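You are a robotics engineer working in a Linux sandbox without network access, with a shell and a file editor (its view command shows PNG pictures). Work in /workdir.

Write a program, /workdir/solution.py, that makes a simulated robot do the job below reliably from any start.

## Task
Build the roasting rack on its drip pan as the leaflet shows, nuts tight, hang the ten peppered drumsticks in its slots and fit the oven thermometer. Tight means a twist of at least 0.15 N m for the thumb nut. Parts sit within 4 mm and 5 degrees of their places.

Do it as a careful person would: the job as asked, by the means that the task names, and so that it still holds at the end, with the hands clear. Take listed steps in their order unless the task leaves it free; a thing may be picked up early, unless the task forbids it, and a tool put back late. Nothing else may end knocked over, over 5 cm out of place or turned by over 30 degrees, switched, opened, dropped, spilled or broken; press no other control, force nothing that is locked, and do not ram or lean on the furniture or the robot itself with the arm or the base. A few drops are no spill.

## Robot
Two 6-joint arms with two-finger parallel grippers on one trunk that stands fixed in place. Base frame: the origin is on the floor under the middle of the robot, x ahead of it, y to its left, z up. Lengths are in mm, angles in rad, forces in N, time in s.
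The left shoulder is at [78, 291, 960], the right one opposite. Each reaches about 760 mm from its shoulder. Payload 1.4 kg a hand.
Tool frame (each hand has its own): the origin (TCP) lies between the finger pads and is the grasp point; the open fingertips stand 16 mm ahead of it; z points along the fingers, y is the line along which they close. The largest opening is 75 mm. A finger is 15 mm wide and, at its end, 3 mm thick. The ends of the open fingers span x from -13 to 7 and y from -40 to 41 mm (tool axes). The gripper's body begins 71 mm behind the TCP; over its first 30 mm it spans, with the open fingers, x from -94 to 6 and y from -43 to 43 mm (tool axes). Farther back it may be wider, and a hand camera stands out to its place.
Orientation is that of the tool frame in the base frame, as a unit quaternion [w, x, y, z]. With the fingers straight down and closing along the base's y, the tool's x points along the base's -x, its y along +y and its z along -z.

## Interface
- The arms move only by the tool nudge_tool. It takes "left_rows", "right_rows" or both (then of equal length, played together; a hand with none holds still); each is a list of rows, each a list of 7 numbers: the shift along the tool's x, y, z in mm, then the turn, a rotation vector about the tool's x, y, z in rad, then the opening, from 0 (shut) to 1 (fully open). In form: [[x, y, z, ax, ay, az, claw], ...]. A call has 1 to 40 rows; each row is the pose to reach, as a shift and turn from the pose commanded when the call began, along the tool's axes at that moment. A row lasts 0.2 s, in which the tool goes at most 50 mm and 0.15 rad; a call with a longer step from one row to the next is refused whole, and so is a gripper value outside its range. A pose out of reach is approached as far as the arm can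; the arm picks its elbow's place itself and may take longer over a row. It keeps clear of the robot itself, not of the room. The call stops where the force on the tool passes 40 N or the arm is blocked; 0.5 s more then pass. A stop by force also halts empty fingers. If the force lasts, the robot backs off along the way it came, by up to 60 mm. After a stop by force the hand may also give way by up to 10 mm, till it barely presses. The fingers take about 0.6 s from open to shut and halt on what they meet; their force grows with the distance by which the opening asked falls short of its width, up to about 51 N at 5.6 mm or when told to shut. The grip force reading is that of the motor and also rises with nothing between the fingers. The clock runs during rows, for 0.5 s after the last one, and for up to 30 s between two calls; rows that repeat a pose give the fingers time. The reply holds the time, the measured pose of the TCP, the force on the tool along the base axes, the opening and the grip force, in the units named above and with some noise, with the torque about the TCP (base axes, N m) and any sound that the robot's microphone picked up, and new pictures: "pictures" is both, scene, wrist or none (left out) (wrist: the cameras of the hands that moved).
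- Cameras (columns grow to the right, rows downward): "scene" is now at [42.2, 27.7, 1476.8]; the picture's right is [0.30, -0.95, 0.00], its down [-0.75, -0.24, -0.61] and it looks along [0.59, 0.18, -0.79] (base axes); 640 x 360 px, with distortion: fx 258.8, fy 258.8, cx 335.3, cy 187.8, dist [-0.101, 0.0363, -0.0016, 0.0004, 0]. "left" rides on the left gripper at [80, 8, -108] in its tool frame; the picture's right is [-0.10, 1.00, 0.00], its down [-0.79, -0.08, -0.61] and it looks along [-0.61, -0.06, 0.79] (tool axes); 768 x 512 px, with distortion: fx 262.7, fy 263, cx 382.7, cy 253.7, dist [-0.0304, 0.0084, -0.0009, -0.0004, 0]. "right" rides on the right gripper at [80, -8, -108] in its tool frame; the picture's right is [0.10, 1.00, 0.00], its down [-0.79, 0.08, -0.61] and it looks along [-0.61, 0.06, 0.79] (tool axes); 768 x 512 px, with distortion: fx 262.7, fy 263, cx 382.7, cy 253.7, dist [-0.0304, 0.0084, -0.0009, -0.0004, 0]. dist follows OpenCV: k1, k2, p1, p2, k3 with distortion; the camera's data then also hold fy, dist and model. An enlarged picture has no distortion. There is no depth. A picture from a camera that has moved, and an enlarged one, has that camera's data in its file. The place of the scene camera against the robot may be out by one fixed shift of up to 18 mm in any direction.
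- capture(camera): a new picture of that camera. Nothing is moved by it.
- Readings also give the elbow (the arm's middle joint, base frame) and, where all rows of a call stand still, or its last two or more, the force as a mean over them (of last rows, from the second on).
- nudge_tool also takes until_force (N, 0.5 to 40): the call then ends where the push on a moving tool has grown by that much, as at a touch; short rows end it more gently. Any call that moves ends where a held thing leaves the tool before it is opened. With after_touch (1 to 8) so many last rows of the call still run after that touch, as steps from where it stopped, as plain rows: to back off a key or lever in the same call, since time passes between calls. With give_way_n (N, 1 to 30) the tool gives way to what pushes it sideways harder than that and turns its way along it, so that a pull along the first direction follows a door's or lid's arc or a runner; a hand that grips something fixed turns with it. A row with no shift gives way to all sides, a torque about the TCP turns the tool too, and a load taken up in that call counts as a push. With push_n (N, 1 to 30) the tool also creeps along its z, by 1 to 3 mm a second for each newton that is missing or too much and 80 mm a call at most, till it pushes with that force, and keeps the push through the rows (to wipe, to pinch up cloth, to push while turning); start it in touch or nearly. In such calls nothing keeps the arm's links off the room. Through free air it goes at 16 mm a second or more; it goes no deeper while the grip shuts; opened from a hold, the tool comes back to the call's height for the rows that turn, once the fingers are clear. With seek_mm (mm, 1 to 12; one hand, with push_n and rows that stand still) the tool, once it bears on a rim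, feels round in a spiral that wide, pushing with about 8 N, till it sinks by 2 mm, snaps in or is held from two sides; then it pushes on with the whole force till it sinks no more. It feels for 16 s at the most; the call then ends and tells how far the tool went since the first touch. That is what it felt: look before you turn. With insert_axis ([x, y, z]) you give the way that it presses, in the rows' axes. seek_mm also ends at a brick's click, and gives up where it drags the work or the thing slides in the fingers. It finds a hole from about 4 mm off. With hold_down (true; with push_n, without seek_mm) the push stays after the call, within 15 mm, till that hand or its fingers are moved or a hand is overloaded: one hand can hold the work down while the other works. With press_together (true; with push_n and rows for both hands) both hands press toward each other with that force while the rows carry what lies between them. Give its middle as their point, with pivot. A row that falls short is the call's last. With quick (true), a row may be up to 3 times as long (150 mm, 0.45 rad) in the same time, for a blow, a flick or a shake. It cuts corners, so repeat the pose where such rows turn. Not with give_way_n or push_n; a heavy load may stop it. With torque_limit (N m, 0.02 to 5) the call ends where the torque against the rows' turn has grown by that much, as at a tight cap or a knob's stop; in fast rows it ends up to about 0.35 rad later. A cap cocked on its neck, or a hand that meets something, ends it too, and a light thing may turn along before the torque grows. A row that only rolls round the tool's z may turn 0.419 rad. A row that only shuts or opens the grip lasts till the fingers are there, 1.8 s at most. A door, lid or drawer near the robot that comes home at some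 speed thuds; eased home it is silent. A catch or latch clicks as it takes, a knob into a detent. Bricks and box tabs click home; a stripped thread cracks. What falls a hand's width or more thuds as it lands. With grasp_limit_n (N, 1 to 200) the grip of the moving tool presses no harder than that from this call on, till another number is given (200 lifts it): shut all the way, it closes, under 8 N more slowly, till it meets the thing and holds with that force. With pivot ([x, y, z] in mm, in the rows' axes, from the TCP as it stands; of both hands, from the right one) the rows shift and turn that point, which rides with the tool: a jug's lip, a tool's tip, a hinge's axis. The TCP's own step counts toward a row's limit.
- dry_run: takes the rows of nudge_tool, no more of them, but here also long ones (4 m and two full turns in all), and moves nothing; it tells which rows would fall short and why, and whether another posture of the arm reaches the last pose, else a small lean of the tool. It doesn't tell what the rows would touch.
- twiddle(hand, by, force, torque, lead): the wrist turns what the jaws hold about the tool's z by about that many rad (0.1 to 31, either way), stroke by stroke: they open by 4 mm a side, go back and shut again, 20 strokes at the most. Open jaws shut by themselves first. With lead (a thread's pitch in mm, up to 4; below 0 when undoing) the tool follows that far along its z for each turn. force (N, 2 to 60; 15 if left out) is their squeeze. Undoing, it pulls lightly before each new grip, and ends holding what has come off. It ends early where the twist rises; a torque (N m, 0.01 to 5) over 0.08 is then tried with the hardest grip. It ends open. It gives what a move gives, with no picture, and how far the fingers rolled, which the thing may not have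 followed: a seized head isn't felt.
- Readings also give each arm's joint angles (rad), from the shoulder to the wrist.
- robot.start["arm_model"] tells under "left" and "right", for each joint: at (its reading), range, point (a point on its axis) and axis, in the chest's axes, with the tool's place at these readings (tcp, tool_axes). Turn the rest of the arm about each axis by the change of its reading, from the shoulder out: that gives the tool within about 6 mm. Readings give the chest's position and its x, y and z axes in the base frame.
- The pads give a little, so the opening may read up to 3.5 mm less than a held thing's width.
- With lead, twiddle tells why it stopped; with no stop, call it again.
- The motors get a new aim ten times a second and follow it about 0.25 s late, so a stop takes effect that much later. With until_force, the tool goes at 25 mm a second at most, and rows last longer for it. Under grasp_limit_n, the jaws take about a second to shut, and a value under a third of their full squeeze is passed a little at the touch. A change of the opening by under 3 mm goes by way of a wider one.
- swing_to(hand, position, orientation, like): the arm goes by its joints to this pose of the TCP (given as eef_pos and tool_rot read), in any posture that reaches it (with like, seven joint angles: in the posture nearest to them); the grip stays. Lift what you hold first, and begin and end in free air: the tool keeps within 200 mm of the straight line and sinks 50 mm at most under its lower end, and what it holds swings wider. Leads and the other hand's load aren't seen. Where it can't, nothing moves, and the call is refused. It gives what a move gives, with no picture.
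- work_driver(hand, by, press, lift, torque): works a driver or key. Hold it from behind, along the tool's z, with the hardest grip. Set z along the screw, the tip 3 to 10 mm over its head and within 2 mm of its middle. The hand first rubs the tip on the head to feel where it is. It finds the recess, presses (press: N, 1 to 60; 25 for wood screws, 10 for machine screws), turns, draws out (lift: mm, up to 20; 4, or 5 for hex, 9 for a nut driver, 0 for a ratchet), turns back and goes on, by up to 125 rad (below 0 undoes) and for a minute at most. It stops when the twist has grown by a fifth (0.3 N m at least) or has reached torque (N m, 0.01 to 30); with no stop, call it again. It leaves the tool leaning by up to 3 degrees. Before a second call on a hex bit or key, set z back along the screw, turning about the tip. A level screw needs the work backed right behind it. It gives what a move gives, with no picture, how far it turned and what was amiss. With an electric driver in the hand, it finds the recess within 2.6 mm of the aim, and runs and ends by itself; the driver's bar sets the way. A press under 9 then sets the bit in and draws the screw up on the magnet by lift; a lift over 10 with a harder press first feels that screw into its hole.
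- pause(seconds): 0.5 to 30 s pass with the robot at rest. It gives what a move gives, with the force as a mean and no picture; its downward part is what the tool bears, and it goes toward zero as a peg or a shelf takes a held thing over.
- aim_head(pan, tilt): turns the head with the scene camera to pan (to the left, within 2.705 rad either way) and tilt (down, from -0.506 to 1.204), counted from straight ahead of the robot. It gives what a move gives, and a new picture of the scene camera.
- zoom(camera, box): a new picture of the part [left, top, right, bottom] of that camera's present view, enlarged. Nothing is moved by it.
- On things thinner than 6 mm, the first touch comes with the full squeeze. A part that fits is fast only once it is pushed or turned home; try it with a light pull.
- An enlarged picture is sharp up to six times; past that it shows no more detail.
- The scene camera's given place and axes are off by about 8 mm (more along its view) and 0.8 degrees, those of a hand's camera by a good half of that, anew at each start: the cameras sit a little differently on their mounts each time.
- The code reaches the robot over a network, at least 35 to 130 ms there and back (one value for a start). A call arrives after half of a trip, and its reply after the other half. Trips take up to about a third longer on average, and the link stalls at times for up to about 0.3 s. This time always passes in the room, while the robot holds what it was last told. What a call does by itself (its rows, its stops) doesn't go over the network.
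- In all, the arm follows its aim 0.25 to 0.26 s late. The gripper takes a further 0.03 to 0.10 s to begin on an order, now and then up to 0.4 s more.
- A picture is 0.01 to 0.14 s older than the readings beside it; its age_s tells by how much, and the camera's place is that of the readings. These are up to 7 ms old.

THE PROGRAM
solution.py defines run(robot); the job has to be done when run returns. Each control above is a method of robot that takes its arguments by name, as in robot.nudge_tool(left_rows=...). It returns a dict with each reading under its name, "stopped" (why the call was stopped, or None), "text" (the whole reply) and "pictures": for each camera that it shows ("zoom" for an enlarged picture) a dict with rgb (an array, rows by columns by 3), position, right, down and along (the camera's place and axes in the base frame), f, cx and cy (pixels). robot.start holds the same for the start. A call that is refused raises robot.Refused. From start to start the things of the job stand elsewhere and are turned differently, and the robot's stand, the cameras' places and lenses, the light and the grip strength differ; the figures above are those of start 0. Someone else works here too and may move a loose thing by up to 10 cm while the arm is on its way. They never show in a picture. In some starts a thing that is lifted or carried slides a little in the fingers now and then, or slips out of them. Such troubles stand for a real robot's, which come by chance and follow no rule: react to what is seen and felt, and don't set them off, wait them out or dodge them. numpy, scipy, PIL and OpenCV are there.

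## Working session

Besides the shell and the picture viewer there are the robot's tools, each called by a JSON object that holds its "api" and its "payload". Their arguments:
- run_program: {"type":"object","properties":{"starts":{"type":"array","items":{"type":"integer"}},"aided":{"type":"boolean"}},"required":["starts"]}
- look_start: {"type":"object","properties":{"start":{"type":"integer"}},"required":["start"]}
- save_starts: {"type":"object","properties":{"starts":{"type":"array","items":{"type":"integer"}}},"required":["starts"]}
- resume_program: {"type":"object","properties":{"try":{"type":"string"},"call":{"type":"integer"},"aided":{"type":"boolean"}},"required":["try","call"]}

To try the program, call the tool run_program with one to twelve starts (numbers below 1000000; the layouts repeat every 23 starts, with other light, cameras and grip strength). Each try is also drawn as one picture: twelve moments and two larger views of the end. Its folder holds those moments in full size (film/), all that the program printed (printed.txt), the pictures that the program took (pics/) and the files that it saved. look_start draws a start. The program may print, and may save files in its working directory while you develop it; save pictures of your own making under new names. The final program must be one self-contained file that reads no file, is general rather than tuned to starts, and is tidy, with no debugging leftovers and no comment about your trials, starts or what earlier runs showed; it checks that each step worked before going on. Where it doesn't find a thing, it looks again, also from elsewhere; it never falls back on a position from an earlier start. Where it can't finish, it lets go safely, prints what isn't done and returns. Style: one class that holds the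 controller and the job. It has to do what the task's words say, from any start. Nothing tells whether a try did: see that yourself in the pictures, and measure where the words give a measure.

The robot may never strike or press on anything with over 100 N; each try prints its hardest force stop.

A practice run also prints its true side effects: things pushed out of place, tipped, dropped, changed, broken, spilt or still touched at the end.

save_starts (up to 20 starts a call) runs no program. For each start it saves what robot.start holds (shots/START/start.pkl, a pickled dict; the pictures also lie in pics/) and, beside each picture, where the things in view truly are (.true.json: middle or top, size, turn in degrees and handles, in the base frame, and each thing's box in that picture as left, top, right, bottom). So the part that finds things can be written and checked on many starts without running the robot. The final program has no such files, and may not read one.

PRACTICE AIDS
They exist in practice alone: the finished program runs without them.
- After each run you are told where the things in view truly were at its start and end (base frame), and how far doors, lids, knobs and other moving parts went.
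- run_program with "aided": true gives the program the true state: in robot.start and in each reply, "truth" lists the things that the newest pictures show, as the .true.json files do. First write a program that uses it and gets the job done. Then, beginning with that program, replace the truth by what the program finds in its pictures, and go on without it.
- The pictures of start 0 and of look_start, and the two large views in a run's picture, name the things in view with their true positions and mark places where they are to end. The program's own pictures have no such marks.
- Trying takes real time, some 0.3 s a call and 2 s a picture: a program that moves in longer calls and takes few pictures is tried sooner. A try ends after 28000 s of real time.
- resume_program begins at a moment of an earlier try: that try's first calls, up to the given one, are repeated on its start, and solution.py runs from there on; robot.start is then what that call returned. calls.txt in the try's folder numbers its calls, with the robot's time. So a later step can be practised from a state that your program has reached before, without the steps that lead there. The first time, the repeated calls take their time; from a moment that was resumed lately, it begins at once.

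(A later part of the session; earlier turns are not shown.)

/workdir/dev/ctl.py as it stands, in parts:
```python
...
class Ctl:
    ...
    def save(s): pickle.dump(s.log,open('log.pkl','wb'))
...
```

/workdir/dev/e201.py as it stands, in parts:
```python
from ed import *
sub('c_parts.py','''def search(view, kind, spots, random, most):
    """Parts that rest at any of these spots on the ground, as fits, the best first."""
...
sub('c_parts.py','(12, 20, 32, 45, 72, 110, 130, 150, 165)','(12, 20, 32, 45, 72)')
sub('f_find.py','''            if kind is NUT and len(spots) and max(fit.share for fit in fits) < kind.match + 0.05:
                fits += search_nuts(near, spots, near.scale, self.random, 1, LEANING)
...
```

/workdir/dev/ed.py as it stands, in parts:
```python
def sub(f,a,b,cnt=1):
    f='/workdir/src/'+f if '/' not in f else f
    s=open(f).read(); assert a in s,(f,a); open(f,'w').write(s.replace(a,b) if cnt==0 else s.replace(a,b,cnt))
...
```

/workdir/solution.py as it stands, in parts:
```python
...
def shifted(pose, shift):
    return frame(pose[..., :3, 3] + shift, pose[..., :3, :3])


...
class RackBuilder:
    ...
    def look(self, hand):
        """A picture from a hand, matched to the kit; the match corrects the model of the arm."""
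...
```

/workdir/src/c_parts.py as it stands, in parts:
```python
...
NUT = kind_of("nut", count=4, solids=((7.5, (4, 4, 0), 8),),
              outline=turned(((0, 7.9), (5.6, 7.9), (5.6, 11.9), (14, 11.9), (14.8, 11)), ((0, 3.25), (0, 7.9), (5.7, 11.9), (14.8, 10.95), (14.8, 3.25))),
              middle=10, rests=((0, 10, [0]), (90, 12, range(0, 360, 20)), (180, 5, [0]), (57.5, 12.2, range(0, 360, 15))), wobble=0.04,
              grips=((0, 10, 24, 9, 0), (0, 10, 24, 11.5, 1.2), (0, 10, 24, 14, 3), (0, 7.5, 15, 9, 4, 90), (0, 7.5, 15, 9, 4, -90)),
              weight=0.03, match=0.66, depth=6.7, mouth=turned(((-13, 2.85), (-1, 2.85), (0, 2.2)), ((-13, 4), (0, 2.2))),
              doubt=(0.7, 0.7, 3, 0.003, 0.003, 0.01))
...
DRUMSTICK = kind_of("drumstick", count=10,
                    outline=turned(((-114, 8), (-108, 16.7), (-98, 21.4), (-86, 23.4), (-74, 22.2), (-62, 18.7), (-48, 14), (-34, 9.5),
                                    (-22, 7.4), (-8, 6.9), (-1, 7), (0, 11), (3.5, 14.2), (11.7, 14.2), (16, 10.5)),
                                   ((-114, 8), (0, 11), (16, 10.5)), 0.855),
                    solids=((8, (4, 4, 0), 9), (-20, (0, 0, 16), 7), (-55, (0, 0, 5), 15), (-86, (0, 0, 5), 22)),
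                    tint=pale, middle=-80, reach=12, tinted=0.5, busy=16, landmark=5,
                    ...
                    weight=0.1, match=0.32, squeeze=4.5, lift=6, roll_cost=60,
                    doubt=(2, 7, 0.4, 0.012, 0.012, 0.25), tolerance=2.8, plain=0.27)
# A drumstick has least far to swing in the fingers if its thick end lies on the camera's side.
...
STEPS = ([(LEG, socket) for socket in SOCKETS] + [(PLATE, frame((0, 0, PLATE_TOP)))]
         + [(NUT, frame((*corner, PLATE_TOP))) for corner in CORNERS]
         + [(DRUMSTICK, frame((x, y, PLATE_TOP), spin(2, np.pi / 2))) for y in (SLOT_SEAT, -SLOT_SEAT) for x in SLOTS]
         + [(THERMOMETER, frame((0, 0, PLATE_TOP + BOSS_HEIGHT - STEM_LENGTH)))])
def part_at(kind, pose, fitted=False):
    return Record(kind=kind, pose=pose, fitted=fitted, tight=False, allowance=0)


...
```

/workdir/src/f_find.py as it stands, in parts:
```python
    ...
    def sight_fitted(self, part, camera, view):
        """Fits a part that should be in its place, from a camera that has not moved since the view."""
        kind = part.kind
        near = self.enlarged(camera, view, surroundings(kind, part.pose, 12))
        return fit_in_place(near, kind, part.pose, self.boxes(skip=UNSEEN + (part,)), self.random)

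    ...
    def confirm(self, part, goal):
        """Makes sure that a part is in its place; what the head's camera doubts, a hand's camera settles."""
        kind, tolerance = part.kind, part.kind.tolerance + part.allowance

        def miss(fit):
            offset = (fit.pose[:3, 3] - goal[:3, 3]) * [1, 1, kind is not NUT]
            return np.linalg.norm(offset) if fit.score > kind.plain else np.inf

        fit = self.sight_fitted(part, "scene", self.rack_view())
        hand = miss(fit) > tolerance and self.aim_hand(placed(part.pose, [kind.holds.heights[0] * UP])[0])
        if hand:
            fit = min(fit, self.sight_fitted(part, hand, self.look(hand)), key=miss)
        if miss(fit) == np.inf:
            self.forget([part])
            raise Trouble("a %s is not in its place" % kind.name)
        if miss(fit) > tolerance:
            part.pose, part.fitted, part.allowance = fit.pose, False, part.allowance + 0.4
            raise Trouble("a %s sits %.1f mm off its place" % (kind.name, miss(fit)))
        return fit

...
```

```bash
cd /workdir/dev; cp -r ../src /tmp/src_026; cp ../solution.py /tmp/solution_026.py; cat > e203.py <<'E'
from ed import *
sub('f_find.py',"what the head's camera doubts, a hand's camera settles.","what the head's camera doubts, a hand's camera measures too.")
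sub('f_find.py','''            fit = min(fit, self.sight_fitted(part, hand, self.look(hand)), key=miss)
''','''            second = self.sight_fitted(part, hand, self.look(hand))
            gap = (fit.pose - second.pose)[:3, 3]
            if kind is DRUMSTICK and miss(fit) + miss(second) < np.inf and np.linalg.norm(gap) < 5:
                fit.pose = shifted(second.pose, gap / 2)
            else:
                fit = min(fit, second, key=miss)
''')
sub('f_find.py','part.allowance + 0.4','part.allowance + 0.3')
sub('c_parts.py','tolerance=2.8','tolerance=2.7')
E
python e203.py; cat > t133.py <<'E'
from load import *
goal=[g for k,g in STEPS if k is DRUMSTICK][4]
for kind,(a,sa),(h,sh) in ((DRUMSTICK,((1,-5,.5),.4),((1.5,-2.3,.5),.4)),(DRUMSTICK,((0,-3,.5),.4),((0,-1,.5),.4)),(DRUMSTICK,((0,-9,.5),.4),((0,-1,.5),.4)),(DRUMSTICK,((0,-1,.5),.1),((0,-1,.5),.4)),
                           (DRUMSTICK,((0,-3,.5),.4),((0,-1,.5),.1)),(DRUMSTICK,((0,-3,.5),.1),((0,-1,.5),.1)),(NUT,((0,-4.5,0),.5),((0,-3.8,0),.5))):
    b=RackBuilder.__new__(RackBuilder); p=part_at(kind,goal,fitted=True); b.parts=[p]
    b.rack_view=lambda:None; b.look=lambda h:None; b.aim_hand=lambda q:'left'
    b.sight_fitted=lambda part,cam,v:Record(pose=shifted(goal,a if cam=='scene' else h),score=sa if cam=='scene' else sh)
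    try: print('ok',(b.confirm(p,goal).pose-goal)[:3,3])
    except Trouble as e: print(e,p.fitted,p.allowance)
E
python t133.py; diff -r /tmp/src_026 ../src; python mk.py
```

```text
a drumstick sits 3.9 mm off its place False 0.3
ok [ 0.  -2.   0.5]
ok [ 0.  -1.   0.5]
ok [ 0.  -1.   0.5]
a drumstick sits 3.0 mm off its place False 0.3
a drumstick is not in its place True 0
ok [ 0.  -3.8  0. ]
diff -r /tmp/src_026/c_parts.py ../src/c_parts.py
163c163
<                     doubt=(2, 7, 0.4, 0.012, 0.012, 0.25), tolerance=2.8, plain=0.27)
---
>                     doubt=(2, 7, 0.4, 0.012, 0.012, 0.25), tolerance=2.7, plain=0.27)
diff -r /tmp/src_026/f_find.py ../src/f_find.py
223c223
<         """Makes sure that a part is in its place; what the head's camera doubts, a hand's camera settles."""
---
>         """Makes sure that a part is in its place; what the head's camera doubts, a hand's camera measures too."""
233c233,238
<             fit = min(fit, self.sight_fitted(part, hand, self.look(hand)), key=miss)
---
>             second = self.sight_fitted(part, hand, self.look(hand))
>             gap = (fit.pose - second.pose)[:3, 3]
>             if kind is DRUMSTICK and miss(fit) + miss(second) < np.inf and np.linalg.norm(gap) < 5:
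>                 fit.pose = shifted(second.pose, gap / 2)
>             else:
>                 fit = min(fit, second, key=miss)
238c243
<             part.pose, part.fitted, part.allowance = fit.pose, False, part.allowance + 0.4
---
>             part.pose, part.fitted, part.allowance = fit.pose, False, part.allowance + 0.3
16:31 2406 lines
```

{"api": "run_program", "payload": {"starts": [323,324,331]}}

```text
start 323: the program ran to its end; ended at 2410 s after 1227 calls; force stops 0; side effects: none; picture: runs/027_start323/film.png
truly, at the start (base frame, mm): rack leg middle [405.0, -305.0, 833.0], turned -90.0 degrees; rack leg middle [405.0, -370.0, 833.0], turned -90.0 degrees; rack leg middle [470.0, -305.0, 833.0], turned -90.0 degrees; rack leg middle [470.0, -370.0, 833.0], turned -90.0 degrees; slotted plate middle [440.0, 395.0, 777.0], turned -90.0 degrees; chicken drumstick middle [299.0, 231.0, 766.0], turned 94.0 degrees; chicken drumstick middle [374.0, 231.0, 766.0], turned 87.0 degrees; chicken drumstick middle [438.0, 231.0, 766.0], turned 92.0 degrees; chicken drumstick middle [512.0, 231.0, 766.0], turned 86.0 degrees; chicken drumstick middle [575.0, 231.0, 766.0], turned 93.0 degrees; chicken drumstick middle [300.0, -171.0, 766.0], turned -92.0 degrees; chicken drumstick middle [374.0, -171.0, 766.0], turned -86.0 degrees; chicken drumstick middle [437.0, -171.0, 766.0], turned -93.0 degrees; chicken drumstick middle [512.0, -171.0, 766.0], turned -87.0 degrees; chicken drumstick middle [575.0, -171.0, 766.0], turned -94.0 degrees; oven thermometer middle [609.0, -346.0, 762.0], turned 93.0 degrees
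truly, at the end (base frame, mm): rack leg middle [583.0, 75.0, 837.0], turned 87.0 degrees; rack leg middle [297.0, 75.0, 837.0], turned -4.0 degrees; rack leg middle [298.0, -15.0, 837.0], turned -3.0 degrees; slotted plate middle [441.0, 29.0, 919.0], turned -90.0 degrees; chicken drumstick middle [550.0, 73.0, 858.0], turned -35.0 degrees; chicken drumstick middle [441.0, 74.0, 858.0], turned -89.0 degrees; chicken drumstick middle [494.0, 75.0, 858.0], turned -89.0 degrees; chicken drumstick middle [387.0, 74.0, 858.0], turned -89.0 degrees; chicken drumstick middle [332.0, 74.0, 858.0], turned -44.0 degrees; chicken drumstick middle [547.0, -16.0, 858.0], turned 42.0 degrees; chicken drumstick middle [439.0, -15.0, 858.0], turned 94.0 degrees; chicken drumstick middle [493.0, -13.0, 858.0], turned 77.0 degrees; chicken drumstick middle [387.0, -16.0, 858.0], turned 93.0 degrees; chicken drumstick middle [331.0, -12.0, 858.0], turned 46.0 degrees; oven thermometer middle [442.0, 29.0, 908.0], turned 49.0 degrees; thumb nut middle [298.0, -15.0, 914.0], turned 147.0 degrees
The rack is built, with its nuts tight, the drumsticks hung and the thermometer fitted.

start 324: the program ran to its end; ended at 3018 s after 1548 calls; force stops 0; side effects: none; picture: runs/027_start324/film.png
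truly, at the start (base frame, mm): rack leg middle [405.0, -205.0, 833.0], turned -90.0 degrees; rack leg middle [405.0, -270.0, 833.0], turned -90.0 degrees; rack leg middle [470.0, -205.0, 833.0], turned -90.0 degrees; rack leg middle [470.0, -270.0, 833.0], turned -90.0 degrees; slotted plate middle [440.0, 495.0, 777.0], turned -90.0 degrees; chicken drumstick middle [299.0, 331.0, 766.0], turned 94.0 degrees; chicken drumstick middle [374.0, 331.0, 766.0], turned 87.0 degrees; chicken drumstick middle [438.0, 331.0, 766.0], turned 92.0 degrees; chicken drumstick middle [512.0, 331.0, 766.0], turned 86.0 degrees; chicken drumstick middle [575.0, 331.0, 766.0], turned 93.0 degrees; chicken drumstick middle [300.0, -71.0, 766.0], turned -92.0 degrees; chicken drumstick middle [374.0, -71.0, 766.0], turned -86.0 degrees; chicken drumstick middle [437.0, -71.0, 766.0], turned -93.0 degrees; chicken drumstick middle [512.0, -71.0, 766.0], turned -87.0 degrees; chicken drumstick middle [575.0, -71.0, 766.0], turned -94.0 degrees; oven thermometer middle [635.0, -196.0, 758.0], turned -168.0 degrees
truly, at the end (base frame, mm): rack leg middle [297.0, 176.0, 837.0], turned -3.0 degrees; rack leg middle [297.0, 86.0, 837.0], turned -4.0 degrees; rack leg middle [583.0, 86.0, 837.0], turned 89.0 degrees; slotted plate middle [440.0, 130.0, 919.0], turned -90.0 degrees; chicken drumstick middle [492.0, 176.0, 858.0], turned -88.0 degrees; chicken drumstick middle [386.0, 174.0, 858.0], turned -90.0 degrees; chicken drumstick middle [547.0, 174.0, 858.0], turned -36.0 degrees; chicken drumstick middle [439.0, 174.0, 858.0], turned -90.0 degrees; chicken drumstick middle [333.0, 173.0, 858.0], turned -46.0 degrees; chicken drumstick middle [547.0, 86.0, 858.0], turned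 44.0 degrees; chicken drumstick middle [439.0, 87.0, 858.0], turned 79.0 degrees; chicken drumstick middle [496.0, 85.0, 858.0], turned 75.0 degrees; chicken drumstick middle [388.0, 85.0, 858.0], turned 91.0 degrees; chicken drumstick middle [334.0, 88.0, 858.0], turned 41.0 degrees; oven thermometer middle [440.0, 130.0, 908.0], turned -56.0 degrees; thumb nut middle [583.0, 176.0, 914.0], turned -11.0 degrees
The rack is built, with its nuts tight, the drumsticks hung and the thermometer fitted.

start 331: the program ran to its end; ended at 3067 s after 1531 calls; force stops 0; side effects: none; picture: runs/027_start331/film.png
truly, at the start (base frame, mm): rack leg middle [455.0, -305.0, 833.0], turned -90.0 degrees; rack leg middle [455.0, -370.0, 833.0], turned -90.0 degrees; rack leg middle [520.0, -305.0, 833.0], turned -90.0 degrees; rack leg middle [520.0, -370.0, 833.0], turned -90.0 degrees; slotted plate middle [490.0, 395.0, 777.0], turned -90.0 degrees; chicken drumstick middle [348.0, 231.0, 766.0], turned 94.0 degrees; chicken drumstick middle [423.0, 231.0, 766.0], turned 87.0 degrees; chicken drumstick middle [488.0, 231.0, 766.0], turned 92.0 degrees; chicken drumstick middle [562.0, 231.0, 766.0], turned 86.0 degrees; chicken drumstick middle [625.0, 231.0, 766.0], turned 93.0 degrees; chicken drumstick middle [350.0, -171.0, 766.0], turned -92.0 degrees; chicken drumstick middle [424.0, -171.0, 766.0], turned -86.0 degrees; chicken drumstick middle [488.0, -171.0, 766.0], turned -93.0 degrees; chicken drumstick middle [562.0, -171.0, 766.0], turned -87.0 degrees; chicken drumstick middle [625.0, -171.0, 766.0], turned -94.0 degrees; oven thermometer middle [657.0, -372.0, 758.0], turned -72.0 degrees
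truly, at the end (base frame, mm): rack leg middle [347.0, 76.0, 837.0], turned -3.0 degrees; rack leg middle [346.0, -15.0, 837.0], turned -93.0 degrees; slotted plate middle [490.0, 30.0, 919.0], turned -90.0 degrees; chicken drumstick middle [600.0, 73.0, 858.0], turned -34.0 degrees; chicken drumstick middle [492.0, 75.0, 858.0], turned -88.0 degrees; chicken drumstick middle [545.0, 75.0, 858.0], turned -59.0 degrees; chicken drumstick middle [438.0, 75.0, 858.0], turned -92.0 degrees; chicken drumstick middle [382.0, 75.0, 858.0], turned -42.0 degrees; chicken drumstick middle [596.0, -16.0, 858.0], turned 40.0 degrees; chicken drumstick middle [490.0, -14.0, 858.0], turned 79.0 degrees; chicken drumstick middle [544.0, -14.0, 858.0], turned 65.0 degrees; chicken drumstick middle [435.0, -14.0, 858.0], turned 90.0 degrees; chicken drumstick middle [382.0, -11.0, 858.0], turned 45.0 degrees; oven thermometer middle [490.0, 31.0, 908.0], turned -140.0 degrees; thumb nut middle [633.0, 75.0, 914.0], turned -54.0 degrees; thumb nut middle [346.0, -15.0, 914.0], turned -128.0 degrees
The rack is built, with its nuts tight, the drumsticks hung and the thermometer fitted.
```

```bash
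cd /workdir; cmp solution.py runs/027_start331/solution.py && echo same; python - <<'E'
import numpy as np
from PIL import Image
S=np.array([(x,y) for x in (108,54,0,-54,-108) for y in (44.5,-44.5)])
for s,p,d in ((323,(441,29),[(550,73),(441,74),(494,75),(387,74),(332,74),(547,-16),(439,-15),(493,-13),(387,-16),(331,-12)]),
 (324,(440,130),[(492,176),(386,174),(547,174),(439,174),(333,173),(547,86),(439,87),(496,85),(388,85),(334,88)]),
 (331,(490,30),[(600,73),(492,75),(545,75),(438,75),(382,75),(596,-16),(490,-14),(544,-14),(435,-14),(382,-11)])):
    print(s,np.linalg.norm((np.array(d)-p)[:,None]-S,axis=2).min(0).max().round(1))
Image.fromarray(np.hstack([np.array(Image.open(f'runs/027_start{s}/film.png').convert('RGB'))[620:980,:640] for s in (323,324,331)])).save('/tmp/a.png')
E
```

```text
same
323 4.0
324 3.2
331 3.5
```

View /tmp/a.png

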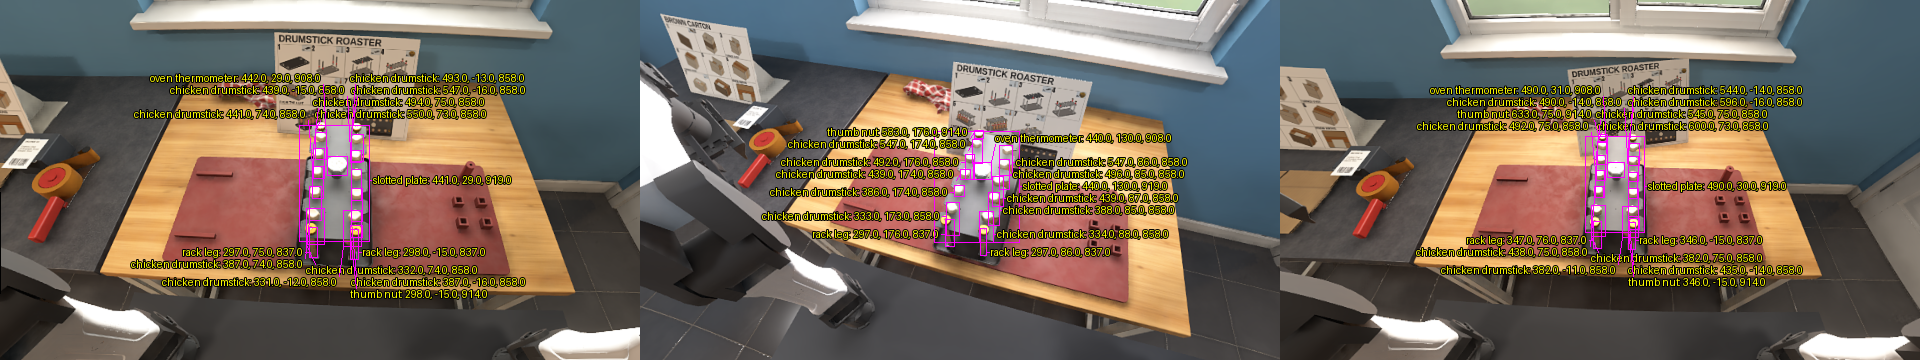

